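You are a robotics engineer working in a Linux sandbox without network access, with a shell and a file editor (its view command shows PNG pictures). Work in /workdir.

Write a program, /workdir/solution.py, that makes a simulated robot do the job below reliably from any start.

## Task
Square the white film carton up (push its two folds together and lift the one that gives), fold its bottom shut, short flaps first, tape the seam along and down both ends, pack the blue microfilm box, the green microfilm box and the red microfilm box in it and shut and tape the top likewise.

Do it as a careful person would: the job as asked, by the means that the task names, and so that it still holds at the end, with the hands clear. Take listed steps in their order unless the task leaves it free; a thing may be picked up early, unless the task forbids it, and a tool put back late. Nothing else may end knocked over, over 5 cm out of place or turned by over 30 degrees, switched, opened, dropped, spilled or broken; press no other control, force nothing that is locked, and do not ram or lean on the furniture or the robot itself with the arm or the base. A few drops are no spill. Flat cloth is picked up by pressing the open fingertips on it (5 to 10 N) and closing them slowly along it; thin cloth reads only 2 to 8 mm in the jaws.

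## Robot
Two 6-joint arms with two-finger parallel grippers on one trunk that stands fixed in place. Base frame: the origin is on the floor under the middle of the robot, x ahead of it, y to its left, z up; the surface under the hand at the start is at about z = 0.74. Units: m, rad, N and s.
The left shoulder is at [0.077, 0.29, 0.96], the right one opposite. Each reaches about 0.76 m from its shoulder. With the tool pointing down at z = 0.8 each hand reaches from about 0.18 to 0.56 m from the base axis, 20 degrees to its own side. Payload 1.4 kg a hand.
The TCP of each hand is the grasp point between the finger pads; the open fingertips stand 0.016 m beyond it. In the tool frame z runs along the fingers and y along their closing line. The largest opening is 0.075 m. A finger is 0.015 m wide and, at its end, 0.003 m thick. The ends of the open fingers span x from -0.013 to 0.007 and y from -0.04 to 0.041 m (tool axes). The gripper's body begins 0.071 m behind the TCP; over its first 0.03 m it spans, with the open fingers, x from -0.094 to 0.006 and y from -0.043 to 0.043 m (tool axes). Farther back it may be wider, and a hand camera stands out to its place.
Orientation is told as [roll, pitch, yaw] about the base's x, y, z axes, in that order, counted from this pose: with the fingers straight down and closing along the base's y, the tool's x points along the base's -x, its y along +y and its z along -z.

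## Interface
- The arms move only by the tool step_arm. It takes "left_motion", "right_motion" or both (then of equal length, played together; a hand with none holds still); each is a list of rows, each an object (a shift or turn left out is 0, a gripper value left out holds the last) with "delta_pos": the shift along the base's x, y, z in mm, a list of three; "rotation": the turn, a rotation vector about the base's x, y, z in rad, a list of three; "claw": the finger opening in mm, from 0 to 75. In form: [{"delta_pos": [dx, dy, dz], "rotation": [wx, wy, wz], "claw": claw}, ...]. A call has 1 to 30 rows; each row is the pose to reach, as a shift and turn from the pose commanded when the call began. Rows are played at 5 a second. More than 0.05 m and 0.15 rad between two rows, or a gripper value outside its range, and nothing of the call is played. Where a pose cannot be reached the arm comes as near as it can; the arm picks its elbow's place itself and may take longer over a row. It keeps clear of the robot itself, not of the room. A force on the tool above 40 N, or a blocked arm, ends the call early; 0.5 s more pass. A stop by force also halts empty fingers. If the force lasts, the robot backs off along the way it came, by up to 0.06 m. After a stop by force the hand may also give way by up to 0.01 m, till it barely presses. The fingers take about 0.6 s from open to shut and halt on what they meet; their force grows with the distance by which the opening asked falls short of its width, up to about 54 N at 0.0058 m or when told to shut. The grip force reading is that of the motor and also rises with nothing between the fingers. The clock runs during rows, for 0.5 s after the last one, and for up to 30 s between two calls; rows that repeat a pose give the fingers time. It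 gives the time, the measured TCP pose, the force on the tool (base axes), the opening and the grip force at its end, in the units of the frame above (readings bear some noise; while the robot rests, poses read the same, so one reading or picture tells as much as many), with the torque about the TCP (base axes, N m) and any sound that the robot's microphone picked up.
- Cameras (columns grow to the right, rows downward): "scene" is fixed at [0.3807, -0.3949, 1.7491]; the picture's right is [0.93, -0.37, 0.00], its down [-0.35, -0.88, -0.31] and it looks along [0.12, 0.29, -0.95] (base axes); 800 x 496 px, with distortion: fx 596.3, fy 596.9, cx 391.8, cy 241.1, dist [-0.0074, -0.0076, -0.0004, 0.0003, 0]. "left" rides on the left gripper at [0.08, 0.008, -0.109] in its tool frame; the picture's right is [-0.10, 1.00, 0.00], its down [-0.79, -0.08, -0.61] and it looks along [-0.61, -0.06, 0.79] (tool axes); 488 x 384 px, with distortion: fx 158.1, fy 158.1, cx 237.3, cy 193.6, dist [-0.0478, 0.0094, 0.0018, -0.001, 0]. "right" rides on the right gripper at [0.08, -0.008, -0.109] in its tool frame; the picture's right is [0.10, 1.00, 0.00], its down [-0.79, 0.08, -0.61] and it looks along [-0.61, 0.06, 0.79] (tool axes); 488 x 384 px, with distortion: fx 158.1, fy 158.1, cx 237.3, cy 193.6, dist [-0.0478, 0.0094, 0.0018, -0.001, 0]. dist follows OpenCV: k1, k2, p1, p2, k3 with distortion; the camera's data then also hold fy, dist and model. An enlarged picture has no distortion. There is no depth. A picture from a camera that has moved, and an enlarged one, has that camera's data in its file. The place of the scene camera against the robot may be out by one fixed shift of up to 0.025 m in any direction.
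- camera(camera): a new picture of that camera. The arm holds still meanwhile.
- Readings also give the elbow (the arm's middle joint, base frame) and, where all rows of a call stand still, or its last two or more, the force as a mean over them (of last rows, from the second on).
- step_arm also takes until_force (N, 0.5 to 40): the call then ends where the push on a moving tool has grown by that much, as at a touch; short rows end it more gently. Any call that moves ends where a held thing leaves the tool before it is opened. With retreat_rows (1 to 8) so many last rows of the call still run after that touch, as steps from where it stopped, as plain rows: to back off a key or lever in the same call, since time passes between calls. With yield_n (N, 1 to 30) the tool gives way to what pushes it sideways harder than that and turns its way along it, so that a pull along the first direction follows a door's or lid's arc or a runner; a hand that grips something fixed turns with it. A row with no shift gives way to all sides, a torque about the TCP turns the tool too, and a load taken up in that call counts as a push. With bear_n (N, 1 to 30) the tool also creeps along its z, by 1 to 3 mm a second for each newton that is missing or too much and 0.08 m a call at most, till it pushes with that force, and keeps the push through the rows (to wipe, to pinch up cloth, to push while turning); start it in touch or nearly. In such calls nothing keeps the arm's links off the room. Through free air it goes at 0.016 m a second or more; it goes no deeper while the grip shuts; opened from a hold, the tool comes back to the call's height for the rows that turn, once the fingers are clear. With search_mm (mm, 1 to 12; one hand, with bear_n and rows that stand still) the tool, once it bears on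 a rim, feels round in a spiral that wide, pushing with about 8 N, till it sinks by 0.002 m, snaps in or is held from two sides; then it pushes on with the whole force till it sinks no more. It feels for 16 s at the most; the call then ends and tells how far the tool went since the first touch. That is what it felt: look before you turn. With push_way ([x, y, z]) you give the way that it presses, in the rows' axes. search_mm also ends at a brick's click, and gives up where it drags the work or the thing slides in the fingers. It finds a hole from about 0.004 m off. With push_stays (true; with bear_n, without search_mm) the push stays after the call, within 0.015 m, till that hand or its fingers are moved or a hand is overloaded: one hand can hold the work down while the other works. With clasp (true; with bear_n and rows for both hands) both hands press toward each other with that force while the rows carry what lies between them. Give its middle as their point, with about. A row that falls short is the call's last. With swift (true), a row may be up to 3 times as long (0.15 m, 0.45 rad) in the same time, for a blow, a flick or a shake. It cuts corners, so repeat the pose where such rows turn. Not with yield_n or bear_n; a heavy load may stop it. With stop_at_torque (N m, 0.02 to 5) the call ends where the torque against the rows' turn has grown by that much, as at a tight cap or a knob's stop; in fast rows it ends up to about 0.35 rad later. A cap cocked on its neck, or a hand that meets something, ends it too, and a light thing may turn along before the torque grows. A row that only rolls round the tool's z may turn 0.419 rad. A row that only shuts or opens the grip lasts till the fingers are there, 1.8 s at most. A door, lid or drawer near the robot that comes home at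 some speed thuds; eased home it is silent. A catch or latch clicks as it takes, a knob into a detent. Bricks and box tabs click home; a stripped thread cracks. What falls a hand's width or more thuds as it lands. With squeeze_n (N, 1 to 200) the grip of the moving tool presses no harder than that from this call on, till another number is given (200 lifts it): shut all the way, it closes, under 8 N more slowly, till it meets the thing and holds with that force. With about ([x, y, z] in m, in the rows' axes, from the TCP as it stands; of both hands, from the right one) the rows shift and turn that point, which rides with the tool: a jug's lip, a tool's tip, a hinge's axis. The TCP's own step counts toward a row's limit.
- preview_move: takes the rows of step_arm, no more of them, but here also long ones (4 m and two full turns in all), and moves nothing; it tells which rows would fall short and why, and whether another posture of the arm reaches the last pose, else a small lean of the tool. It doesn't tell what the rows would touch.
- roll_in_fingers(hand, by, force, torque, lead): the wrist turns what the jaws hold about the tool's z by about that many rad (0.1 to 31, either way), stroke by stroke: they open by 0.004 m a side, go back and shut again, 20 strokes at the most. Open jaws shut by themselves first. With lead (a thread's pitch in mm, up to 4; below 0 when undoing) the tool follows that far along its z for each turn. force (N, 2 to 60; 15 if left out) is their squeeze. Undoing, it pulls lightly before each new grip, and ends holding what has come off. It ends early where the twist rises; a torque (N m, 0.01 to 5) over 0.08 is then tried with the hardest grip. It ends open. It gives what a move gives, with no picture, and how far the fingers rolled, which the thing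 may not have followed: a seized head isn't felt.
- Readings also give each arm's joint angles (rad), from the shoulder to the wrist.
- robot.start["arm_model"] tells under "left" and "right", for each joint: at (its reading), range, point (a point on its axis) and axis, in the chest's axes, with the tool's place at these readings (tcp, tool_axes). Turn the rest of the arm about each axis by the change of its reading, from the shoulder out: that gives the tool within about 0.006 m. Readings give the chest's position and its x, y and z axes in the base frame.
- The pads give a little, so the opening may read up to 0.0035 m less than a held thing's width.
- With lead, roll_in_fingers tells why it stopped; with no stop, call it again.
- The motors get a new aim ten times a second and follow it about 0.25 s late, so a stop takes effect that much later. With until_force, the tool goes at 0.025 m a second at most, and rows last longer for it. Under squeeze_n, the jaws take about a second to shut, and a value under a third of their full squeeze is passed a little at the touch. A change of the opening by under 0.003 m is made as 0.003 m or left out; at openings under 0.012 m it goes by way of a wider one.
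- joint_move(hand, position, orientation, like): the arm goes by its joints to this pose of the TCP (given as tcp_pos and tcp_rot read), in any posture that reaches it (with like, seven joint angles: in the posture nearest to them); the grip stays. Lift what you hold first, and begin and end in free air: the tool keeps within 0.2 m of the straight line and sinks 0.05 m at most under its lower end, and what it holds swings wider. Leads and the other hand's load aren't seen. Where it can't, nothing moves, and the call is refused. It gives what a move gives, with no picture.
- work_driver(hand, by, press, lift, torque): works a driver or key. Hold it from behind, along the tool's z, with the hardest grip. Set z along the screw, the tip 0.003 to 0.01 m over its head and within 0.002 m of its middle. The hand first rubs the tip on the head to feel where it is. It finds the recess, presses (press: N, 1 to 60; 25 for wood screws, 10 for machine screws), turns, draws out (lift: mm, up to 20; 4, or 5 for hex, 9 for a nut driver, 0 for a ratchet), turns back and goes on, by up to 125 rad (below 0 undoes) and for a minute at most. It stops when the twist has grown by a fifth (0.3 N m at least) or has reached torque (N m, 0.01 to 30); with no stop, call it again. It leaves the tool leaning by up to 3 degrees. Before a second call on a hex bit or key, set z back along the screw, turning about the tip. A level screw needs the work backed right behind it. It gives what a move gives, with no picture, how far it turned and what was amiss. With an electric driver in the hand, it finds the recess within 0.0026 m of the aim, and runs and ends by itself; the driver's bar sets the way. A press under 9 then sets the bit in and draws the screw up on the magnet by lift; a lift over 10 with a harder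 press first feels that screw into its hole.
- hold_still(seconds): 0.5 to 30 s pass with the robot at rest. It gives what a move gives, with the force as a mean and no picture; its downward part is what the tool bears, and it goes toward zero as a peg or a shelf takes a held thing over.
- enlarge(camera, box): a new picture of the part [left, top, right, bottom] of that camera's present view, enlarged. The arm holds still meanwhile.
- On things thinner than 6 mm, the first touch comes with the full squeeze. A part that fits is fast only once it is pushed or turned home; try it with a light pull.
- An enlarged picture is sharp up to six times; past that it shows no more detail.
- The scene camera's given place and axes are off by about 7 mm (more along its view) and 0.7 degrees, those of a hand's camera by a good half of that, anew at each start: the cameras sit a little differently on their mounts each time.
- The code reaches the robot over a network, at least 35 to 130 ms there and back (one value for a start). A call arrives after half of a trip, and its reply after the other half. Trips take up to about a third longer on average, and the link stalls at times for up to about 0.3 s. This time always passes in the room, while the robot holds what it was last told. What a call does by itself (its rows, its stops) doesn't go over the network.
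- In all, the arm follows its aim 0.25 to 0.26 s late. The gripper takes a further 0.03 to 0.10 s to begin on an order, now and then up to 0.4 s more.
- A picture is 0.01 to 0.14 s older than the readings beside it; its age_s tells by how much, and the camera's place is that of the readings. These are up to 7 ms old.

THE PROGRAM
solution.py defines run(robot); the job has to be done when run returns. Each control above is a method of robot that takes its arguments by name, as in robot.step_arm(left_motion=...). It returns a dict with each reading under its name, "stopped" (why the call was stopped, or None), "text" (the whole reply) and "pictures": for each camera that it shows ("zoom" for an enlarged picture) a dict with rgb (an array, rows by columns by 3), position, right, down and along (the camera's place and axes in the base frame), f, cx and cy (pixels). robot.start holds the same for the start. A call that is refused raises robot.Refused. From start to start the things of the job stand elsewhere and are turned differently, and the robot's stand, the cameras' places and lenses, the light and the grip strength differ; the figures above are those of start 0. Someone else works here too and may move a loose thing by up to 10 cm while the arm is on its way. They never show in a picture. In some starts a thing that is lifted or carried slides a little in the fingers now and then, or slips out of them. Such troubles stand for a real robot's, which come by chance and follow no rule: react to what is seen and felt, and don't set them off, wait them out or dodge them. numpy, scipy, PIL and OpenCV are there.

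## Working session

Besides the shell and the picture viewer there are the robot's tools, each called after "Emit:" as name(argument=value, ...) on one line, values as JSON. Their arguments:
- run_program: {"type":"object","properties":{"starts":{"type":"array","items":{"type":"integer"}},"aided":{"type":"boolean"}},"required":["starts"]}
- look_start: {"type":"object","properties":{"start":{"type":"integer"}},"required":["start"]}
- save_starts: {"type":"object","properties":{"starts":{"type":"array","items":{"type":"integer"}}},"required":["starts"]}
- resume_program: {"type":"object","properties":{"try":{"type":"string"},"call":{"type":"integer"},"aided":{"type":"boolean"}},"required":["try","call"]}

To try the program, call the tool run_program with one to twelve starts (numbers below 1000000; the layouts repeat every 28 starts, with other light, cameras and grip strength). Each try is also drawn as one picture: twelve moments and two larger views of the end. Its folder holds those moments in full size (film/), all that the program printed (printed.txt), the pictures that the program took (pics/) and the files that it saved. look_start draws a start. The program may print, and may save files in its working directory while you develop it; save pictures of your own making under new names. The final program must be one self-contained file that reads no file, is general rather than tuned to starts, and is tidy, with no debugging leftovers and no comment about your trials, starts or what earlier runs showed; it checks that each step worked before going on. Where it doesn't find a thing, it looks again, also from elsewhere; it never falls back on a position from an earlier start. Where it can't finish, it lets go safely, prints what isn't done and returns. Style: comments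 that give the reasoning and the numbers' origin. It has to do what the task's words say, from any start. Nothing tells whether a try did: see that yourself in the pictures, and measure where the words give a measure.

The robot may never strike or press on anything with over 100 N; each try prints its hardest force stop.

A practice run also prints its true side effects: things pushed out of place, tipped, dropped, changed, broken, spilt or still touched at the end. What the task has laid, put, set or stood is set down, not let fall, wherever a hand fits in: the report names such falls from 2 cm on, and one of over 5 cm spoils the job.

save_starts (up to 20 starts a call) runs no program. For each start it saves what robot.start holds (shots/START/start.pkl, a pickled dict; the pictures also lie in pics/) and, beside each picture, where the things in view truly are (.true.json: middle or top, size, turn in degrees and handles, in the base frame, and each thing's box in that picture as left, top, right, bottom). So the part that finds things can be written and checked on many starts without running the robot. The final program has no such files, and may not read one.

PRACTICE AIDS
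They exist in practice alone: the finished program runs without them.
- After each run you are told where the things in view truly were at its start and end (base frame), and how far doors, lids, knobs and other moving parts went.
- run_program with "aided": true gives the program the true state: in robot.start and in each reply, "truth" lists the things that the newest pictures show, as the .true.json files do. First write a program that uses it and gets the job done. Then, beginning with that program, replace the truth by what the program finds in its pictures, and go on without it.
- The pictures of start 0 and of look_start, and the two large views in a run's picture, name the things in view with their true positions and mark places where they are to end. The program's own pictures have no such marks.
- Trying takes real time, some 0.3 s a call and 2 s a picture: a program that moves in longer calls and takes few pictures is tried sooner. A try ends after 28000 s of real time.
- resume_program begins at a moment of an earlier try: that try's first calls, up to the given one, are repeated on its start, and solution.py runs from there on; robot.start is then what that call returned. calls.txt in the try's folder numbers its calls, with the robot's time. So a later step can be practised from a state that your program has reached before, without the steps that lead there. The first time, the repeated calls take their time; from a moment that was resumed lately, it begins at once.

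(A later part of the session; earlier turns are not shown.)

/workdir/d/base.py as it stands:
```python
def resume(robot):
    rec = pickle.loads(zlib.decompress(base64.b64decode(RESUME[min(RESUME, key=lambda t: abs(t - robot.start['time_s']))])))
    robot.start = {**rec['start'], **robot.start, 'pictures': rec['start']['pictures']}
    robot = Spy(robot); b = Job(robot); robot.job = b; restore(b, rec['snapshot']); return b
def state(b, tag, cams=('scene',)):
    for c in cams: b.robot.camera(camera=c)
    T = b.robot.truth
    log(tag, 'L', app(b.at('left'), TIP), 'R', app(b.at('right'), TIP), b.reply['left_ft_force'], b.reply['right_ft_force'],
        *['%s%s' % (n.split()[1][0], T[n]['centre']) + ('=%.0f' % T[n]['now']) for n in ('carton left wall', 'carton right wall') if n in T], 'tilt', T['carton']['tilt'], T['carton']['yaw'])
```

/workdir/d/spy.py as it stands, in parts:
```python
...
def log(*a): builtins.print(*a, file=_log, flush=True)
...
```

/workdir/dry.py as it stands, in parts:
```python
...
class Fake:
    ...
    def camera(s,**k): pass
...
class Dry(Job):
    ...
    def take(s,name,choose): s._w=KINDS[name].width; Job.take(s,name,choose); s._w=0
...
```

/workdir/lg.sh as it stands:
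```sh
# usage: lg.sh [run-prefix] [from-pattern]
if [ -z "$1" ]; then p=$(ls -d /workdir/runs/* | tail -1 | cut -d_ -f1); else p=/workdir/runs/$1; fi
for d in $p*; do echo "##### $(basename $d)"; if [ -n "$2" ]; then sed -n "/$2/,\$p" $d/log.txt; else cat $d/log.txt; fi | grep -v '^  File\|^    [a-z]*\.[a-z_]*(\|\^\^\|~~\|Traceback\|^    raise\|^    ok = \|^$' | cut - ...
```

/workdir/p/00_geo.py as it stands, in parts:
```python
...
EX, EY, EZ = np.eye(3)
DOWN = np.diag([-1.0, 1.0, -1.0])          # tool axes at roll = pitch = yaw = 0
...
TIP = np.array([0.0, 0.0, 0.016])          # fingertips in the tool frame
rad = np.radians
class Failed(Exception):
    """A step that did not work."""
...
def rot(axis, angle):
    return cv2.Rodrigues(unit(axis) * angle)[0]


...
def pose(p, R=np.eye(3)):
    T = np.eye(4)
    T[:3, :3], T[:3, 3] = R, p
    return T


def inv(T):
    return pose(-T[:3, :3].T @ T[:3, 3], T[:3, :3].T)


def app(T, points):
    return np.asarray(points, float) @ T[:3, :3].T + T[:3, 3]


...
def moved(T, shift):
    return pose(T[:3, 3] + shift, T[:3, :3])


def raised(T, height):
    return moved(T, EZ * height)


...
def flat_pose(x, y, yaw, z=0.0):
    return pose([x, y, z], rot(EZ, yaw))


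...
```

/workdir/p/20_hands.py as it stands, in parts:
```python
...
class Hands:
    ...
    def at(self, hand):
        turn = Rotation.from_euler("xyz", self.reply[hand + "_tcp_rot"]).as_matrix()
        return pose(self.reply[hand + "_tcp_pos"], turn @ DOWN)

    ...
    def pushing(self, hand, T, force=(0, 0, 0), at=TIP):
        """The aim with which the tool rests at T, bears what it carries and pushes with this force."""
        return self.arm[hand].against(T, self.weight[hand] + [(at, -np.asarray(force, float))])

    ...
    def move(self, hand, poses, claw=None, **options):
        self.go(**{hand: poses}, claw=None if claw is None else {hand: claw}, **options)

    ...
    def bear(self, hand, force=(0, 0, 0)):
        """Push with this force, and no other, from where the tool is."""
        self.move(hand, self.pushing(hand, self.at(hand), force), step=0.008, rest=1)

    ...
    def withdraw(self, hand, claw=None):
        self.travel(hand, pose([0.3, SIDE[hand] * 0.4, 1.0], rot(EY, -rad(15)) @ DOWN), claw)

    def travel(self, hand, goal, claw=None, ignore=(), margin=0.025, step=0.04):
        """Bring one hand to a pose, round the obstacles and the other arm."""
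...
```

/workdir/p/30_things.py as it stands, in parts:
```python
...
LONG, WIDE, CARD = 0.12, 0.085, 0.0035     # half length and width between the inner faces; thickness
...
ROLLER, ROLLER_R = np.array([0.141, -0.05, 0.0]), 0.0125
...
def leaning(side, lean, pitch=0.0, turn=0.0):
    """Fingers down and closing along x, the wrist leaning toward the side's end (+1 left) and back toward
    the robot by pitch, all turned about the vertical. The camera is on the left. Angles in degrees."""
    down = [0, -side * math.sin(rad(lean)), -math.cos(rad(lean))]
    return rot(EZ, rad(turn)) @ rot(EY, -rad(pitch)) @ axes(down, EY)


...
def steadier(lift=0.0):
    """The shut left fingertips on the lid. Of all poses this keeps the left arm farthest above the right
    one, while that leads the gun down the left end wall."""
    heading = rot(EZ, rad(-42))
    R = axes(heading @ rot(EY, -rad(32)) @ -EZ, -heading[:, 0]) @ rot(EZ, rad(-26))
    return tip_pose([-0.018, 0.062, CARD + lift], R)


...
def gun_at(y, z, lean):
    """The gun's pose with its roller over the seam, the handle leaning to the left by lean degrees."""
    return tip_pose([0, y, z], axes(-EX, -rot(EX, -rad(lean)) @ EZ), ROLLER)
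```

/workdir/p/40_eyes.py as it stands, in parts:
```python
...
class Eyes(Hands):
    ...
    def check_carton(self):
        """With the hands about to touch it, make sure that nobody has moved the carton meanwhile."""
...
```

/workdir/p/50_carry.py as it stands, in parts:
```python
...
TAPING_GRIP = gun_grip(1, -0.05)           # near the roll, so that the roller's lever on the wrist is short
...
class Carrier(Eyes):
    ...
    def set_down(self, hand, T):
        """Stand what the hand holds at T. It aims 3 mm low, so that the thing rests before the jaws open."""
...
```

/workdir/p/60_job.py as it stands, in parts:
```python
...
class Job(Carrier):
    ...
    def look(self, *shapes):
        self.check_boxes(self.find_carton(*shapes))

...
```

View /workdir/v/a.jpg

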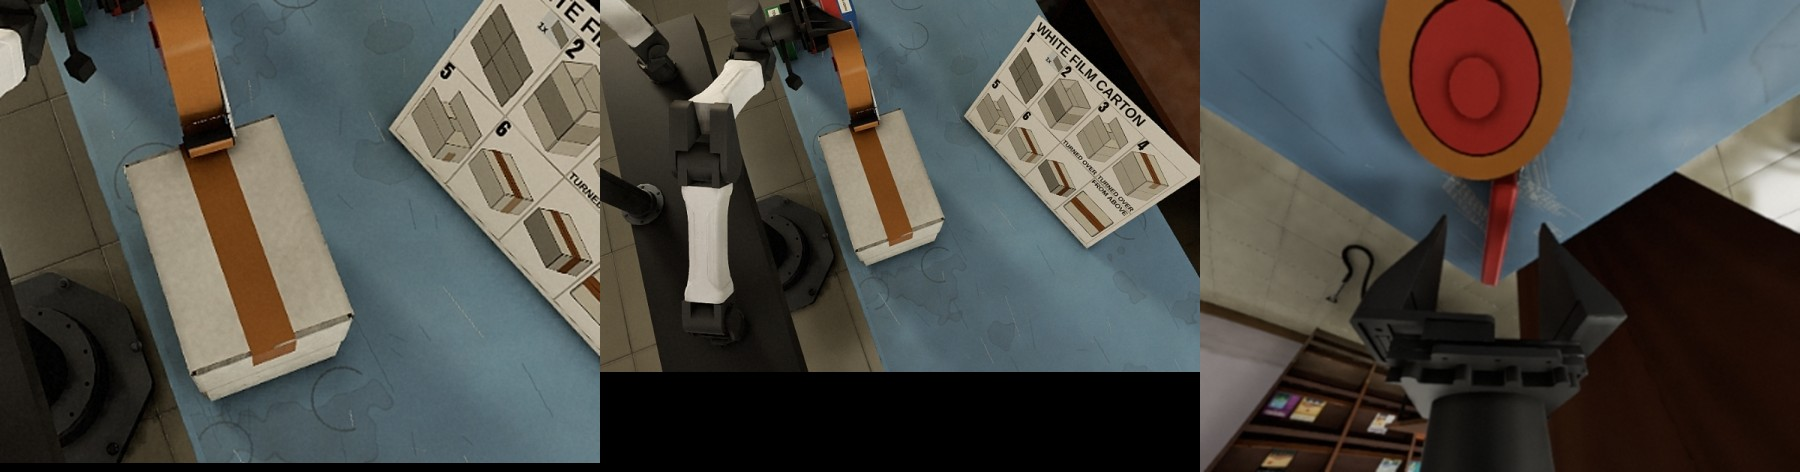

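```bash
cd /workdir && cat > d/tp.py <<'EOF'
def run(robot):
    self = b = resume(robot); robot = b.robot
    self.take("gun", lambda T: TAPING_GRIP)
    _, grip, park = self.held["right"]
    top = self.carton.top()
    roller = app(inv(grip), ROLLER)
    offset = np.array([0.007, 0, 0.004])
    def aim(point, out=EZ, lift=0.0, force=0.0):
        return self.pushing("right", top @ moved(gun_at(*point), offset + out * lift) @ grip, -force * top[:3, :3] @ out, roller)
    def where(): return app(inv(top) @ self.at("right"), roller)
    def lead(*aims, look=False):
        self.move("right", list(aims), step=0.005, turn=0.05, rest=1); h = self.heard; s = ''
        if look:
            robot.camera(camera='scene'); T = robot.truth; g = T['red tape gun']; c = T['carton']
            Ct = flat_pose(*c['centre'][:2], rad(c['yaw'] + 90), top[2, 3]) @ pose(EX * (WIDE + CARD / 2))
            s = 'gun true-read %s tilt %s yaw %s carton %s %s' % ((1e3 * (g['centre'] - (b.at('right') @ inv(grip))[:3, 3])).round(), g['tilt'], g['yaw'], (1e3 * (inv(top) @ Ct)[:3, 3]).round(), c['yaw']) + str([T[n]['now'] for n in ('carton front bottom flap', 'carton back bottom flap')])
        log("      roller", (1e3 * where()).round(), (1e3 * (where() - offset)).round(), h, s)
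    def feel(point, out, size=0.0):
        for lift in size + np.arange(0.012, -0.026, -0.005):
            lead(aim(point, out, lift))
            lag = np.dot(out, where() - offset - (0, *point[:2])) - lift
            if lag > 0.007:
                offset[:] += out * (lag + lift - size); log('offset', (1e3 * offset).round()); return
        raise Failed('no touch')
    wall, lid = LONG + CARD + ROLLER_R, CARD + ROLLER_R
    side = WIDE + CARD + 0.027
    p = (-0.05, -0.012, 15)
    self.travel("right", top @ moved(gun_at(*p), EX * (side + 0.035)) @ grip, margin=0.02, step=0.03)
    self.check_carton()
    feel(p, EX, side); lead(aim(p, EX, side, 2), look=True)
    lead(aim(p, EX, side + 0.025), look=True)
    self.travel("right", top @ gun_at(-wall - 0.04, -0.08, -25) @ grip, margin=0.02, step=0.03)
    feel((-wall, -0.08, -25), -EY)
    for z in np.arange(-0.08, 0.001, 0.01): lead(aim((-wall, z, -25), -EY, 0, 6), look=z < -0.075 or z > -0.005)
    lead(aim((-wall, 0.008, -20), -EY, 0, 2), aim((-wall, lid + 0.006, -10)), aim((-0.11, lid + 0.012, 10)))
    feel((-0.11, lid, 15), EZ)
    for y in np.arange(-0.11, -0.065, 0.01): lead(aim((y, lid, 15), EZ, 0, 6), look=y < -0.105)
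    self.bear("left"); self.move("left", raised(self.aim["left"], 0.04), step=0.01); self.withdraw("left", 0.0)
    for y in np.arange(-0.06, 0.115, 0.01): lead(aim((y, lid, np.interp(y, [0.05, 0.08, 0.11], [15, 25, 80])), EZ, 0, 6), look=y < -0.055 or y > 0.105)
    lead(aim((0.11, lid, 88), EZ, 0, 6))
    self.travel("left", top @ steadier(0.025), margin=0.015)
    self.move("left", [top @ steadier(), self.pushing("left", top @ steadier(), -10 * EZ)], step=0.006, rest=1)
    self.bear("left", -14 * EZ); log('steadier', app(inv(top) @ self.at('left'), TIP))
    lead(aim((0.11, lid + 0.008, 88)), aim((wall + 0.014, lid + 0.004, 90)), aim((wall + 0.014, -0.008, 95)), look=True)
    feel((wall, -0.008, 95), EY)
    for z in np.arange(-0.008, -0.08, -0.01): lead(aim((wall, z, 95), EY, 0, 6), look=z < -0.07)
    z = -0.075
    for a in (85, 78, 70, 62): lead(aim((wall, z, a), EY, 0, 5))
    lead(aim((wall + 0.004, z, 62), EY, 0, 0), look=True)
    for d in (0.015, 0.03, 0.045, 0.06, 0.075): lead(aim((wall + d, z + 0.2 * d, 68)), look=d > 0.07)
    robot.camera(camera='left')
    self.bear("left"); self.move("left", top @ steadier(0.025), step=0.01); self.withdraw("left")
    self.set_down("right", park); self.look()
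    self.travel('left', pose([0.4, 0.2, 0.98], leaning(1, 45, 10)), 0.07); robot.camera(camera='left')
    self.travel('right', pose([0.36, -0.46, 0.98], rot(EZ, rad(60)) @ rot(EY, -rad(35)) @ DOWN), 0.07); robot.camera(camera='right'); robot.camera(camera='scene')
EOF
RES="079 8" python3 mk.py d/base.py d/tp.py
```

```text
resume 079_start3 call 160 taping the bottom 419.3 419.3
```

Emit:
resume_program(try="079_start3", call=160, aided=true)

```text
start 3: the program ran to its end; ended at 620 s after 121 calls; force stops 0; side effects: none; picture: runs/080_start3/film.png
truly, at the start (base frame, m): white film carton middle [0.366, -0.088, 0.742], turned -58.0 degrees; blue microfilm box middle [0.314, 0.274, 0.789], turned -16.0 degrees; white film carton inside top [0.322, -0.115, 0.828], turned -58.0 degrees; green microfilm box middle [0.409, 0.144, 0.789], turned -93.0 degrees; red microfilm box middle [0.557, 0.227, 0.789], turned 4.0 degrees; white film carton left bottom flap middle [0.265, -0.11, 0.749], turned to 0.0 degrees (shut 90.0, open 0.0); white film carton left wall middle [0.347, -0.058, 0.749], turned to 2.0 degrees (shut 90.0, open 0.0); white film carton front bottom flap middle [0.281, -0.142, 0.742], turned to 0.0 degrees (shut 90.0, open 0.0); white film carton left top flap middle [0.429, -0.006, 0.749], turned to 0.0 degrees (shut 90.0, open 0.0); white film carton front top flap middle [0.452, -0.033, 0.742], turned to 0.0 degrees (shut 90.0, open 0.0); white film carton back bottom flap middle [0.372, -0.285, 0.752], turned to 0.0 degrees (shut 90.0, open 0.0); white film carton back wall middle [0.457, -0.231, 0.752], turned to 178.0 degrees (shut 90.0, open 0.0); white film carton right bottom flap middle [0.394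, -0.313, 0.745], turned to -0.0 degrees (shut 90.0, open 0.0); white film carton back top flap middle [0.543, -0.177, 0.752], turned to 0.0 degrees (shut 90.0, open 0.0)
truly, at the end (base frame, m): white film carton middle [0.341, 0.032, 0.884], turned -93.0 degrees; blue microfilm box middle [0.301, 0.35, 0.789], turned -90.0 degrees; white film carton inside top [0.427, 0.027, 0.936], turned -93.0 degrees; green microfilm box middle [0.48, 0.351, 0.789], turned -90.0 degrees; red microfilm box middle [0.401, 0.347, 0.789], turned 90.0 degrees; white film carton left bottom flap middle [0.432, 0.106, 0.938], turned to 90.0 degrees (shut 90.0, open 0.0); white film carton left wall middle [0.434, 0.149, 0.884], turned to 90.0 degrees (shut 90.0, open 0.0); white film carton front bottom flap middle [0.384, 0.03, 0.942], turned to 90.2 degrees (shut 90.0, open 0.0); white film carton back bottom flap middle [0.471, 0.025, 0.942], turned to 90.3 degrees (shut 90.0, open 0.0); white film carton left top flap middle [0.434, 0.149, 0.787], turned to 0.0 degrees (shut 90.0, open 0.0); white film carton back wall middle [0.514, 0.023, 0.884], turned to 90.0 degrees (shut 90.0, open 0.0); white film carton right bottom flap middle [0.423, -0.051, 0.938], turned to 90.0 degrees (shut 90.0, open 0.0); white film carton front top flap middle [0.342, 0.032, 0.783], turned to 1.6 degrees (shut 90.0, open 0.0); white film carton back top flap middle [0.515, 0.023, 0.783], turned to -1.2 degrees (shut 90.0, open 0.0); white film carton right wall middle [0.421, -0.094, 0.884], turned to 90.0 degrees (shut 90.0, open 0.0); white film carton right top flap middle [0.421, -0.094, 0.787], turned to -0.0 degrees (shut 90.0, open 0.0)
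truly, parts that move: white film carton left bottom flap turns from 90 (shut) to 0 (open) degrees: 0 at the start, 0 to 102.1 on the way, 90 at the end; white film carton left wall turns from 90 (shut) to 0 (open) degrees: 2 at the start, 2 to 90 on the way, 90 at the end; white film carton front bottom flap turns from 90 (shut) to 0 (open) degrees: 0 at the start, -2.5 to 90.3 on the way, 90.2 at the end; white film carton left top flap turns from 90 (shut) to 0 (open) degrees: 0 at the start, 0 to 0 on the way, 0 at the end; white film carton front top flap turns from 90 (shut) to 0 (open) degrees: 0 at the start, -2.9 to 2.8 on the way, 1.6 at the end; white film carton back bottom flap turns from 90 (shut) to 0 (open) degrees: 0 at the start, -2.8 to 90.3 on the way, 90.3 at the end; white film carton back wall turns from 90 (shut) to 0 (open) degrees: 178 at the start, 90 to 178 on the way, 90 at the end; white film carton right bottom flap turns from 90 (shut) to 0 (open) degrees: -0 at the start, -0 to 110.8 on the way, 90 at the end
```

```bash
cd /workdir && sh lg.sh | grep -v "heard:"
```

```text
##### 080_start3
    take gun [ 0.36  -0.66   0.611] [ 0.362 -0.672  0.615]
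    width 0.0218
    check 0.0 0.0 0
      roller [134. -47.  -8.] [127. -47. -12.]  
      roller [132. -46.  -6.] [125. -46. -10.]  
      roller [129. -46.  -5.] [122. -46.  -9.]  
      roller [125. -45.  -4.] [118. -45.  -8.]  
      roller [121. -45.  -3.] [114. -45.  -7.]  
      roller [117. -44.  -3.] [110. -44.  -7.]  
offset [1. 0. 4.]
      roller [117. -47.  -8.] [116. -47. -12.]  gun true-read [  2.  -1. -10.] tilt 92 yaw -85.0 carton [7. 8. 0.] -89.0[90.3, 90.3]
      roller [141. -50.  -9.] [139. -50. -13.]  gun true-read [  2.  -2. -10.] tilt 91 yaw -86.0 carton [7. 8. 0.] -89.0[90.3, 90.3]
      roller [   0. -148.  -76.] [  -1. -148.  -80.]  
      roller [   1. -143.  -76.] [   0. -143.  -80.]  
      roller [  -0. -138.  -76.] [  -1. -138.  -80.]  
      roller [  -0. -132.  -76.] [  -2. -132.  -80.]  
      roller [  -0. -127.  -76.] [  -2. -127.  -80.]  
      roller [   1. -126.  -79.] [   0. -126.  -83.]  
      roller [   3. -125.  -80.] [   2. -125.  -84.]  
offset [ 1. 11.  4.]
      roller [  -1. -123.  -78.] [  -2. -134.  -82.]  gun true-read [  6.  -3. -12.] tilt 92 yaw 83.0 carton [7. 8. 0.] -89.0[90.3, 90.3]
      roller [  -2. -123.  -70.] [  -4. -134.  -74.]  
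      roller [  -3. -123.  -58.] [  -4. -134.  -62.]  
      roller [  -2. -123.  -48.] [  -4. -134.  -52.]  
      roller [  -2. -122.  -39.] [  -3. -133.  -43.] rip 
      roller [  -2. -122.  -30.] [  -3. -133.  -34.]  
      roller [  -1. -122.  -19.] [  -2. -133.  -23.] rip 
      roller [  -2. -122.  -10.] [  -3. -133.  -14.]  
      roller [  -2. -122.    2.] [  -4. -133.   -2.] rip gun true-read [  6.  -4. -13.] tilt 91 yaw 84.0 carton [7. 8. 0.] -89.0[90.3, 90.3]
      roller [ -3. -99.  29.] [  -4. -110.   25.]  
      roller [ -2. -98.  30.] [  -3. -108.   26.]  
      roller [ -1. -97.  26.] [  -2. -108.   22.]  
      roller [  3. -98.  25.] [   2. -108.   21.]  
      roller [   6. -100.   24.] [   5. -111.   20.]  
offset [ 1. 11.  8.]
      roller [ -18. -113.    5.] [ -19. -124.   -3.] rip gun true-read [ 2. -7. -8.] tilt 87 yaw -99.0 carton [7. 8. 0.] -89.0[90.3, 90.3]
      roller [ -22. -112.    3.] [ -23. -123.   -5.]  
      roller [ -24. -110.    3.] [ -26. -121.   -5.]  
      roller [ -28. -109.    2.] [ -29. -120.   -6.]  
      roller [ -30. -107.    2.] [ -31. -118.   -6.]  
      roller [-20. -56.   2.] [-22. -67.  -6.]  gun true-read [ 3. -6. -9.] tilt 88 yaw -95.0 carton [10. 61.  0.] -93.0[90.0, 90.0]
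      roller [-20. -46.   3.] [-21. -57.  -6.]  
      roller [-18. -37.   2.] [-20. -48.  -6.]  
      roller [-17. -26.   4.] [-18. -37.  -5.]  
      roller [-17. -18.   5.] [-18. -28.  -3.]  
      roller [-15.  -8.   7.] [-16. -19.  -1.]  
      roller [-15.   2.   6.] [-16.  -9.  -2.]  
      roller [-13.  12.   7.] [-14.   2.  -1.]  
      roller [-13.  21.   7.] [-14.  11.  -2.]  
      roller [-12.  32.   7.] [-14.  21.  -2.]  
      roller [-13.  40.   7.] [-14.  30.  -1.]  
      roller [-12.  50.   8.] [-13.  39.  -0.]  
      roller [-9. 64. 11.] [-11.  53.   2.]  
      roller [-7. 72. 13.] [-8. 61.  4.]  
      roller [-6. 89. 12.] [-7. 78.  4.]  
      roller [ -1. 109.  13.] [-2. 98.  5.]  
      roller [  3. 122.   8.] [  2. 111.  -0.]  
      roller [  2. 127.   4.] [  1. 116.  -5.]  gun true-read [ 3. -1. -1.] tilt 91 yaw -86.0 carton [ 18. 203.   0.] -91.0[89.9, 89.9]
      roller [  2. 124.   3.] [  1. 113.  -6.]  
steadier [-0.028  0.072 -0.015]
      roller [  1. 160.   4.] [ -1. 149.  -4.]  gun true-read [ 4.  2. -1.] tilt 89 yaw -86.0 carton [ 18. 203.   0.] -91.0[89.9, 89.9]
      roller [  2. 159.   5.] [  1. 148.  -3.]  
      roller [  5. 156.   6.] [  4. 145.  -3.]  
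      roller [  5. 151.   5.] [  4. 141.  -4.]  
      roller [  5. 147.   5.] [  4. 137.  -3.]  
      roller [  7. 145.   4.] [  6. 134.  -4.]  
      roller [ 10. 143.   4.] [  9. 132.  -4.]  
offset [1. 7. 8.]
      roller [ -3. 139.   3.] [ -4. 132.  -6.]  
      roller [ -3. 139.   2.] [ -4. 132.  -6.]  
      roller [ -4. 139.   1.] [ -5. 132.  -7.]  
      roller [ -4. 139.   2.] [ -5. 132.  -6.]  
      roller [ -4. 139.   2.] [ -5. 132.  -6.]  
      roller [ -4. 139.   2.] [ -5. 133.  -6.]  
      roller [ -4. 139.  -0.] [ -5. 132.  -9.]  
      roller [ -4. 140.  -4.] [ -5. 133. -12.]  gun true-read [ 1.  5. 15.] tilt 94 yaw -88.0 carton [ 19. 200.   0.] -91.0[90.3, 90.3]
      roller [  5. 140.  -8.] [  3. 133. -17.]  
      roller [  5. 135.  -9.] [  4. 128. -17.] snap, rip 
      roller [  2. 124.  -9.] [  1. 117. -18.] rip 
      roller [  1. 112.  -8.] [ -0. 105. -17.]  
      roller [  3. 121. -13.] [  2. 114. -21.]  gun true-read [-0.  2.  7.] tilt 87 yaw -87.0 carton [ 14. 181.   0.] -91.0[90.3, 90.3]
      roller [  0. 137. -18.] [ -1. 130. -27.]  
      roller [ -2. 150. -18.] [ -3. 143. -26.]  
      roller [ -2. 166. -17.] [ -3. 159. -25.] rip 
      roller [ -1. 184. -17.] [ -3. 177. -25.] rip 
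      roller [ -2. 200. -16.] [ -3. 193. -24.] rip gun true-read [ 2. -1.  6.] tilt 87 yaw -89.0 carton [ 14. 201.   0.] -91.0[90.2, 90.3]
    carton [ 0.423  0.023 -0.068] 90.0 True 0.77 0.0
```

```bash
cd /workdir && wc -l p/*.py && cat p/00_geo.py p/20_hands.py
```

```text
   97 p/00_geo.py
  170 p/10_arm.py
  145 p/20_hands.py
  189 p/30_things.py
  215 p/35_view.py
  251 p/40_eyes.py
  108 p/50_carry.py
  491 p/60_job.py
 1666 total
import math
import re
from dataclasses import dataclass, replace
import cv2
import numpy as np
from scipy.optimize import least_squares
from scipy.spatial.transform import Rotation

EX, EY, EZ = np.eye(3)
DOWN = np.diag([-1.0, 1.0, -1.0])          # tool axes at roll = pitch = yaw = 0
HANDS = ("left", "right")
SIDE = {"left": 1.0, "right": -1.0}        # sign of y on each hand's own side
OTHER = {"left": "right", "right": "left"}
TIP = np.array([0.0, 0.0, 0.016])          # fingertips in the tool frame
rad = np.radians


class Failed(Exception):
    """A step that did not work."""


# ---------------------------------------------------------------- geometry

def unit(v):
    v = np.asarray(v, float)
    return v / np.linalg.norm(v)


def rot(axis, angle):
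    return cv2.Rodrigues(unit(axis) * angle)[0]


def rotvec(R):
    return Rotation.from_matrix(R).as_rotvec()


def pose(p, R=np.eye(3)):
    T = np.eye(4)
    T[:3, :3], T[:3, 3] = R, p
    return T


def inv(T):
    return pose(-T[:3, :3].T @ T[:3, 3], T[:3, :3].T)


def app(T, points):
    return np.asarray(points, float) @ T[:3, :3].T + T[:3, 3]


def axes(z, x):
    """The rotation whose z is as given and whose x is as near to the given one as can be."""
    z = unit(z)
    x = unit(np.asarray(x, float) - z * np.dot(x, z))
    return np.column_stack([x, np.cross(z, x), z])


def tip_pose(p, R, tip=TIP):
    """The tool pose that brings the tool's point `tip` to p."""
    return pose(np.asarray(p, float) - R @ np.asarray(tip, float), R)


def moved(T, shift):
    return pose(T[:3, 3] + shift, T[:3, :3])


def raised(T, height):
    return moved(T, EZ * height)


def backed(T, distance):
    return moved(T, -T[:3, 2] * distance)


def between(A, B, f):
    turn = rotvec(B[:3, :3] @ A[:3, :3].T)
    return pose(A[:3, 3] + f * (B[:3, 3] - A[:3, 3]), cv2.Rodrigues(turn * f)[0] @ A[:3, :3])


def apart(A, B):
    """Distance and angle between two poses."""
    cosine = (np.trace(A[:3, :3].T @ B[:3, :3]) - 1) / 2
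    return np.linalg.norm(A[:3, 3] - B[:3, 3]), math.acos(min(1.0, max(-1.0, cosine)))


def wrap(angle, period=2 * np.pi):
    return (angle + period / 2) % period - period / 2


def flat_pose(x, y, yaw, z=0.0):
    return pose([x, y, z], rot(EZ, yaw))


def yaw_of(T):
    return math.atan2(T[1, 0], T[0, 0])




# ---------------------------------------------------------------- moving

ARM_GAP = 0.03                             # the robot refuses to bring its arms much nearer to each other
NO_BALLS = np.zeros((0, 4))


class Hands:
    """Both arms: what they were last told, where they are, and moves along lines or round obstacles."""

    def __init__(self, robot):
        self.robot = robot
        self.reply = robot.start
        self.arm = {h: Arm(robot.start, h) for h in HANDS}
        self.aim = {h: self.at(h) for h in HANDS}
        self.load = {h: NO_BALLS for h in HANDS}               # balls of what is carried, in the tool frame
        self.weight = {h: [] for h in HANDS}                   # and its weight as a load
        self.heard = ""                                        # the sounds during the last move

    def obstacles(self):
        return {}

    def at(self, hand):
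        turn = Rotation.from_euler("xyz", self.reply[hand + "_tcp_rot"]).as_matrix()
        return pose(self.reply[hand + "_tcp_pos"], turn @ DOWN)

    def joints(self, hand):
        return np.array(self.reply[hand + "_joint angles"])[JOINTS]

    def width(self, hand):
        return self.reply[hand + "_width"]

    def shape(self, hand, opening=None):
        return np.vstack([gripper_balls(self.width(hand) if opening is None else opening), self.load[hand]])

    def carry(self, hand, grip=None, balls=NO_BALLS, weight=0.0, middle=(0, 0, 0)):
        """Note what a hand holds; grip is the tool's pose in the thing's frame."""
        back = np.eye(4) if grip is None else inv(grip)
        self.load[hand] = np.c_[app(back, balls[:, :3]), balls[:, 3]]
        self.weight[hand] = [(app(back, middle), -weight * EZ)]

    def pushing(self, hand, T, force=(0, 0, 0), at=TIP):
        """The aim with which the tool rests at T, bears what it carries and pushes with this force."""
        return self.arm[hand].against(T, self.weight[hand] + [(at, -np.asarray(force, float))])

    def wait(self, seconds):
        self.reply = self.robot.hold_still(seconds=seconds)

    def go(self, left=None, right=None, step=0.03, turn=0.1, claw=None, rest=0, **options):
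        """Straight moves through one pose or a list of them for each hand, by step and turn a row, with
        `rest` still rows at the end. claw gives openings in m."""
        claw = claw or {}
        ways = {h: [self.aim[h]] + (T if isinstance(T, list) else [T])
                for h, T in zip(HANDS, (left, right)) if T is not None}
        count = max([len(w) for w in ways.values()] + [2])
        ways.update({h: [self.aim[h]] * count for h in claw if h not in ways})
        rows = []
        for k in range(count - 1):
            n = max(1, math.ceil(max(max(np.divide(apart(w[k], w[k + 1]), (step, turn))) for w in ways.values())))
            rows += [{h: between(w[k], w[k + 1], (i + 1) / n) for h, w in ways.items()} for i in range(n)]
        rows += rows[-1:] * rest
        self.heard = ""
        while rows:
            motion = {h + "_motion": [{"delta_pos": (1e3 * (row[h][:3, 3] - self.aim[h][:3, 3])).tolist(),
                                       "rotation": rotvec(row[h][:3, :3] @ self.aim[h][:3, :3].T).tolist(),
                                       **({"claw": 1e3 * claw[h]} if h in claw else {})} for row in rows[:30]]
                      for h in ways}
            self.reply = self.robot.step_arm(**motion, **options)
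            self.heard += str(self.reply.get("heard", ""))
            why = self.reply["stopped"] or ("out of reach" if "out of reach" in self.reply["text"] else None)
            if why is None:
                self.aim.update(rows[:30][-1])
                rows = rows[30:]
                continue
            # After a stop the robot counts on from where the tools are.
            self.aim.update({h: self.at(h) for h in ways})
            if "left the tool" not in why or any(len(self.load[h]) for h in ways):
                raise Failed("a move was cut short: " + why)
            # A flap sliding off an empty hand counts as a lost load, too; that move simply goes on.
            rows = rows[int(re.search(r"row (\d+)", why).group(1)) - 1:]
            rows = [{h: between(self.aim[h], rows[0][h], f) for h in ways} for f in (0.33, 0.67)] + rows

    def move(self, hand, poses, claw=None, **options):
        self.go(**{hand: poses}, claw=None if claw is None else {hand: claw}, **options)

    def jaws(self, hand, opening, **options):
        self.go(claw={hand: opening}, rest=2, **options)

    def bear(self, hand, force=(0, 0, 0)):
        """Push with this force, and no other, from where the tool is."""
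        self.move(hand, self.pushing(hand, self.at(hand), force), step=0.008, rest=1)

    def catch_up(self, ends):
        """Soft arms trail what friction holds back, so add what these hands still lack of their ends."""
        for _ in range(3):
            self.go(**{h: moved(self.aim[h], (T - self.at(h))[:3, 3] * [1, 1, 0]) for h, T in ends.items()},
                    step=0.006, rest=2)

    def room(self, ignore=()):
        return Room({name: box for name, box in self.obstacles().items() if not name.startswith(tuple(ignore))})

    def clearance(self, hand, poses, shape, room, margin=0.06):
        """The least gap to the obstacles over these poses; -1 if one of them is out of reach."""
        joints = []
        for T in poses:
            joints.append(self.arm[hand].ik(T, margin))
            if joints[-1] is None:
                return -1.0
        return min(room.gaps(self.arm[hand].balls(q, shape)).min() for q in joints)

    def withdraw(self, hand, claw=None):
        self.travel(hand, pose([0.3, SIDE[hand] * 0.4, 1.0], rot(EY, -rad(15)) @ DOWN), claw)

    def travel(self, hand, goal, claw=None, ignore=(), margin=0.025, step=0.04):
        """Bring one hand to a pose, round the obstacles and the other arm."""
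        arm, other = self.arm[hand], OTHER[hand]
        goal = self.pushing(hand, goal)
        start, end = arm.ik(self.aim[hand], -0.01), arm.ik(goal, 0.0)
        if end is None:
            raise Failed("a pose is out of the %s arm's reach" % hand)
        start = self.joints(hand) if start is None else start
        room = self.room(ignore)
        shape = self.shape(hand) if claw is None else np.vstack([self.shape(hand), gripper_balls(claw)])
        fellow = self.arm[other].balls(self.joints(other), self.shape(other))[::2]

        def gaps(q):
            balls = arm.balls(q, shape)
            return np.append(room.gaps(balls), ball_gap(balls[::2], fellow) - ARM_GAP)

        # What is nearer than the margin at either end may be passed as near as that, but only near that end.
        ends = [(q, np.minimum(gaps(q), margin) - 0.003) for q in (start, end)]

        def free(q):
            need = np.min([least + 0.06 * np.abs(q - there).max() for there, least in ends], axis=0)
            return np.all(gaps(q) > np.minimum(need, np.maximum(ends[0][1], ends[1][1])))

        way = find_way(start, end, free, np.maximum(arm.lo + 0.05, [-1.6, -1, 0.4, -2, 0, -3]), arm.hi - 0.05)
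        if way is None:
            raise Failed("no free way for the %s arm" % hand)
        poses = []
        for a, b in zip(way, way[1:]):
            n = int(max(np.abs(b - a).max() / 0.09, apart(arm.fk(a), arm.fk(b))[0] / (0.8 * step))) + 1
            poses += [arm.fk(a + (b - a) * (i + 1) / n) for i in range(n)] + [arm.fk(b)]
        self.move(hand, poses[:-1], claw, step=step + 0.008, turn=0.145)
```

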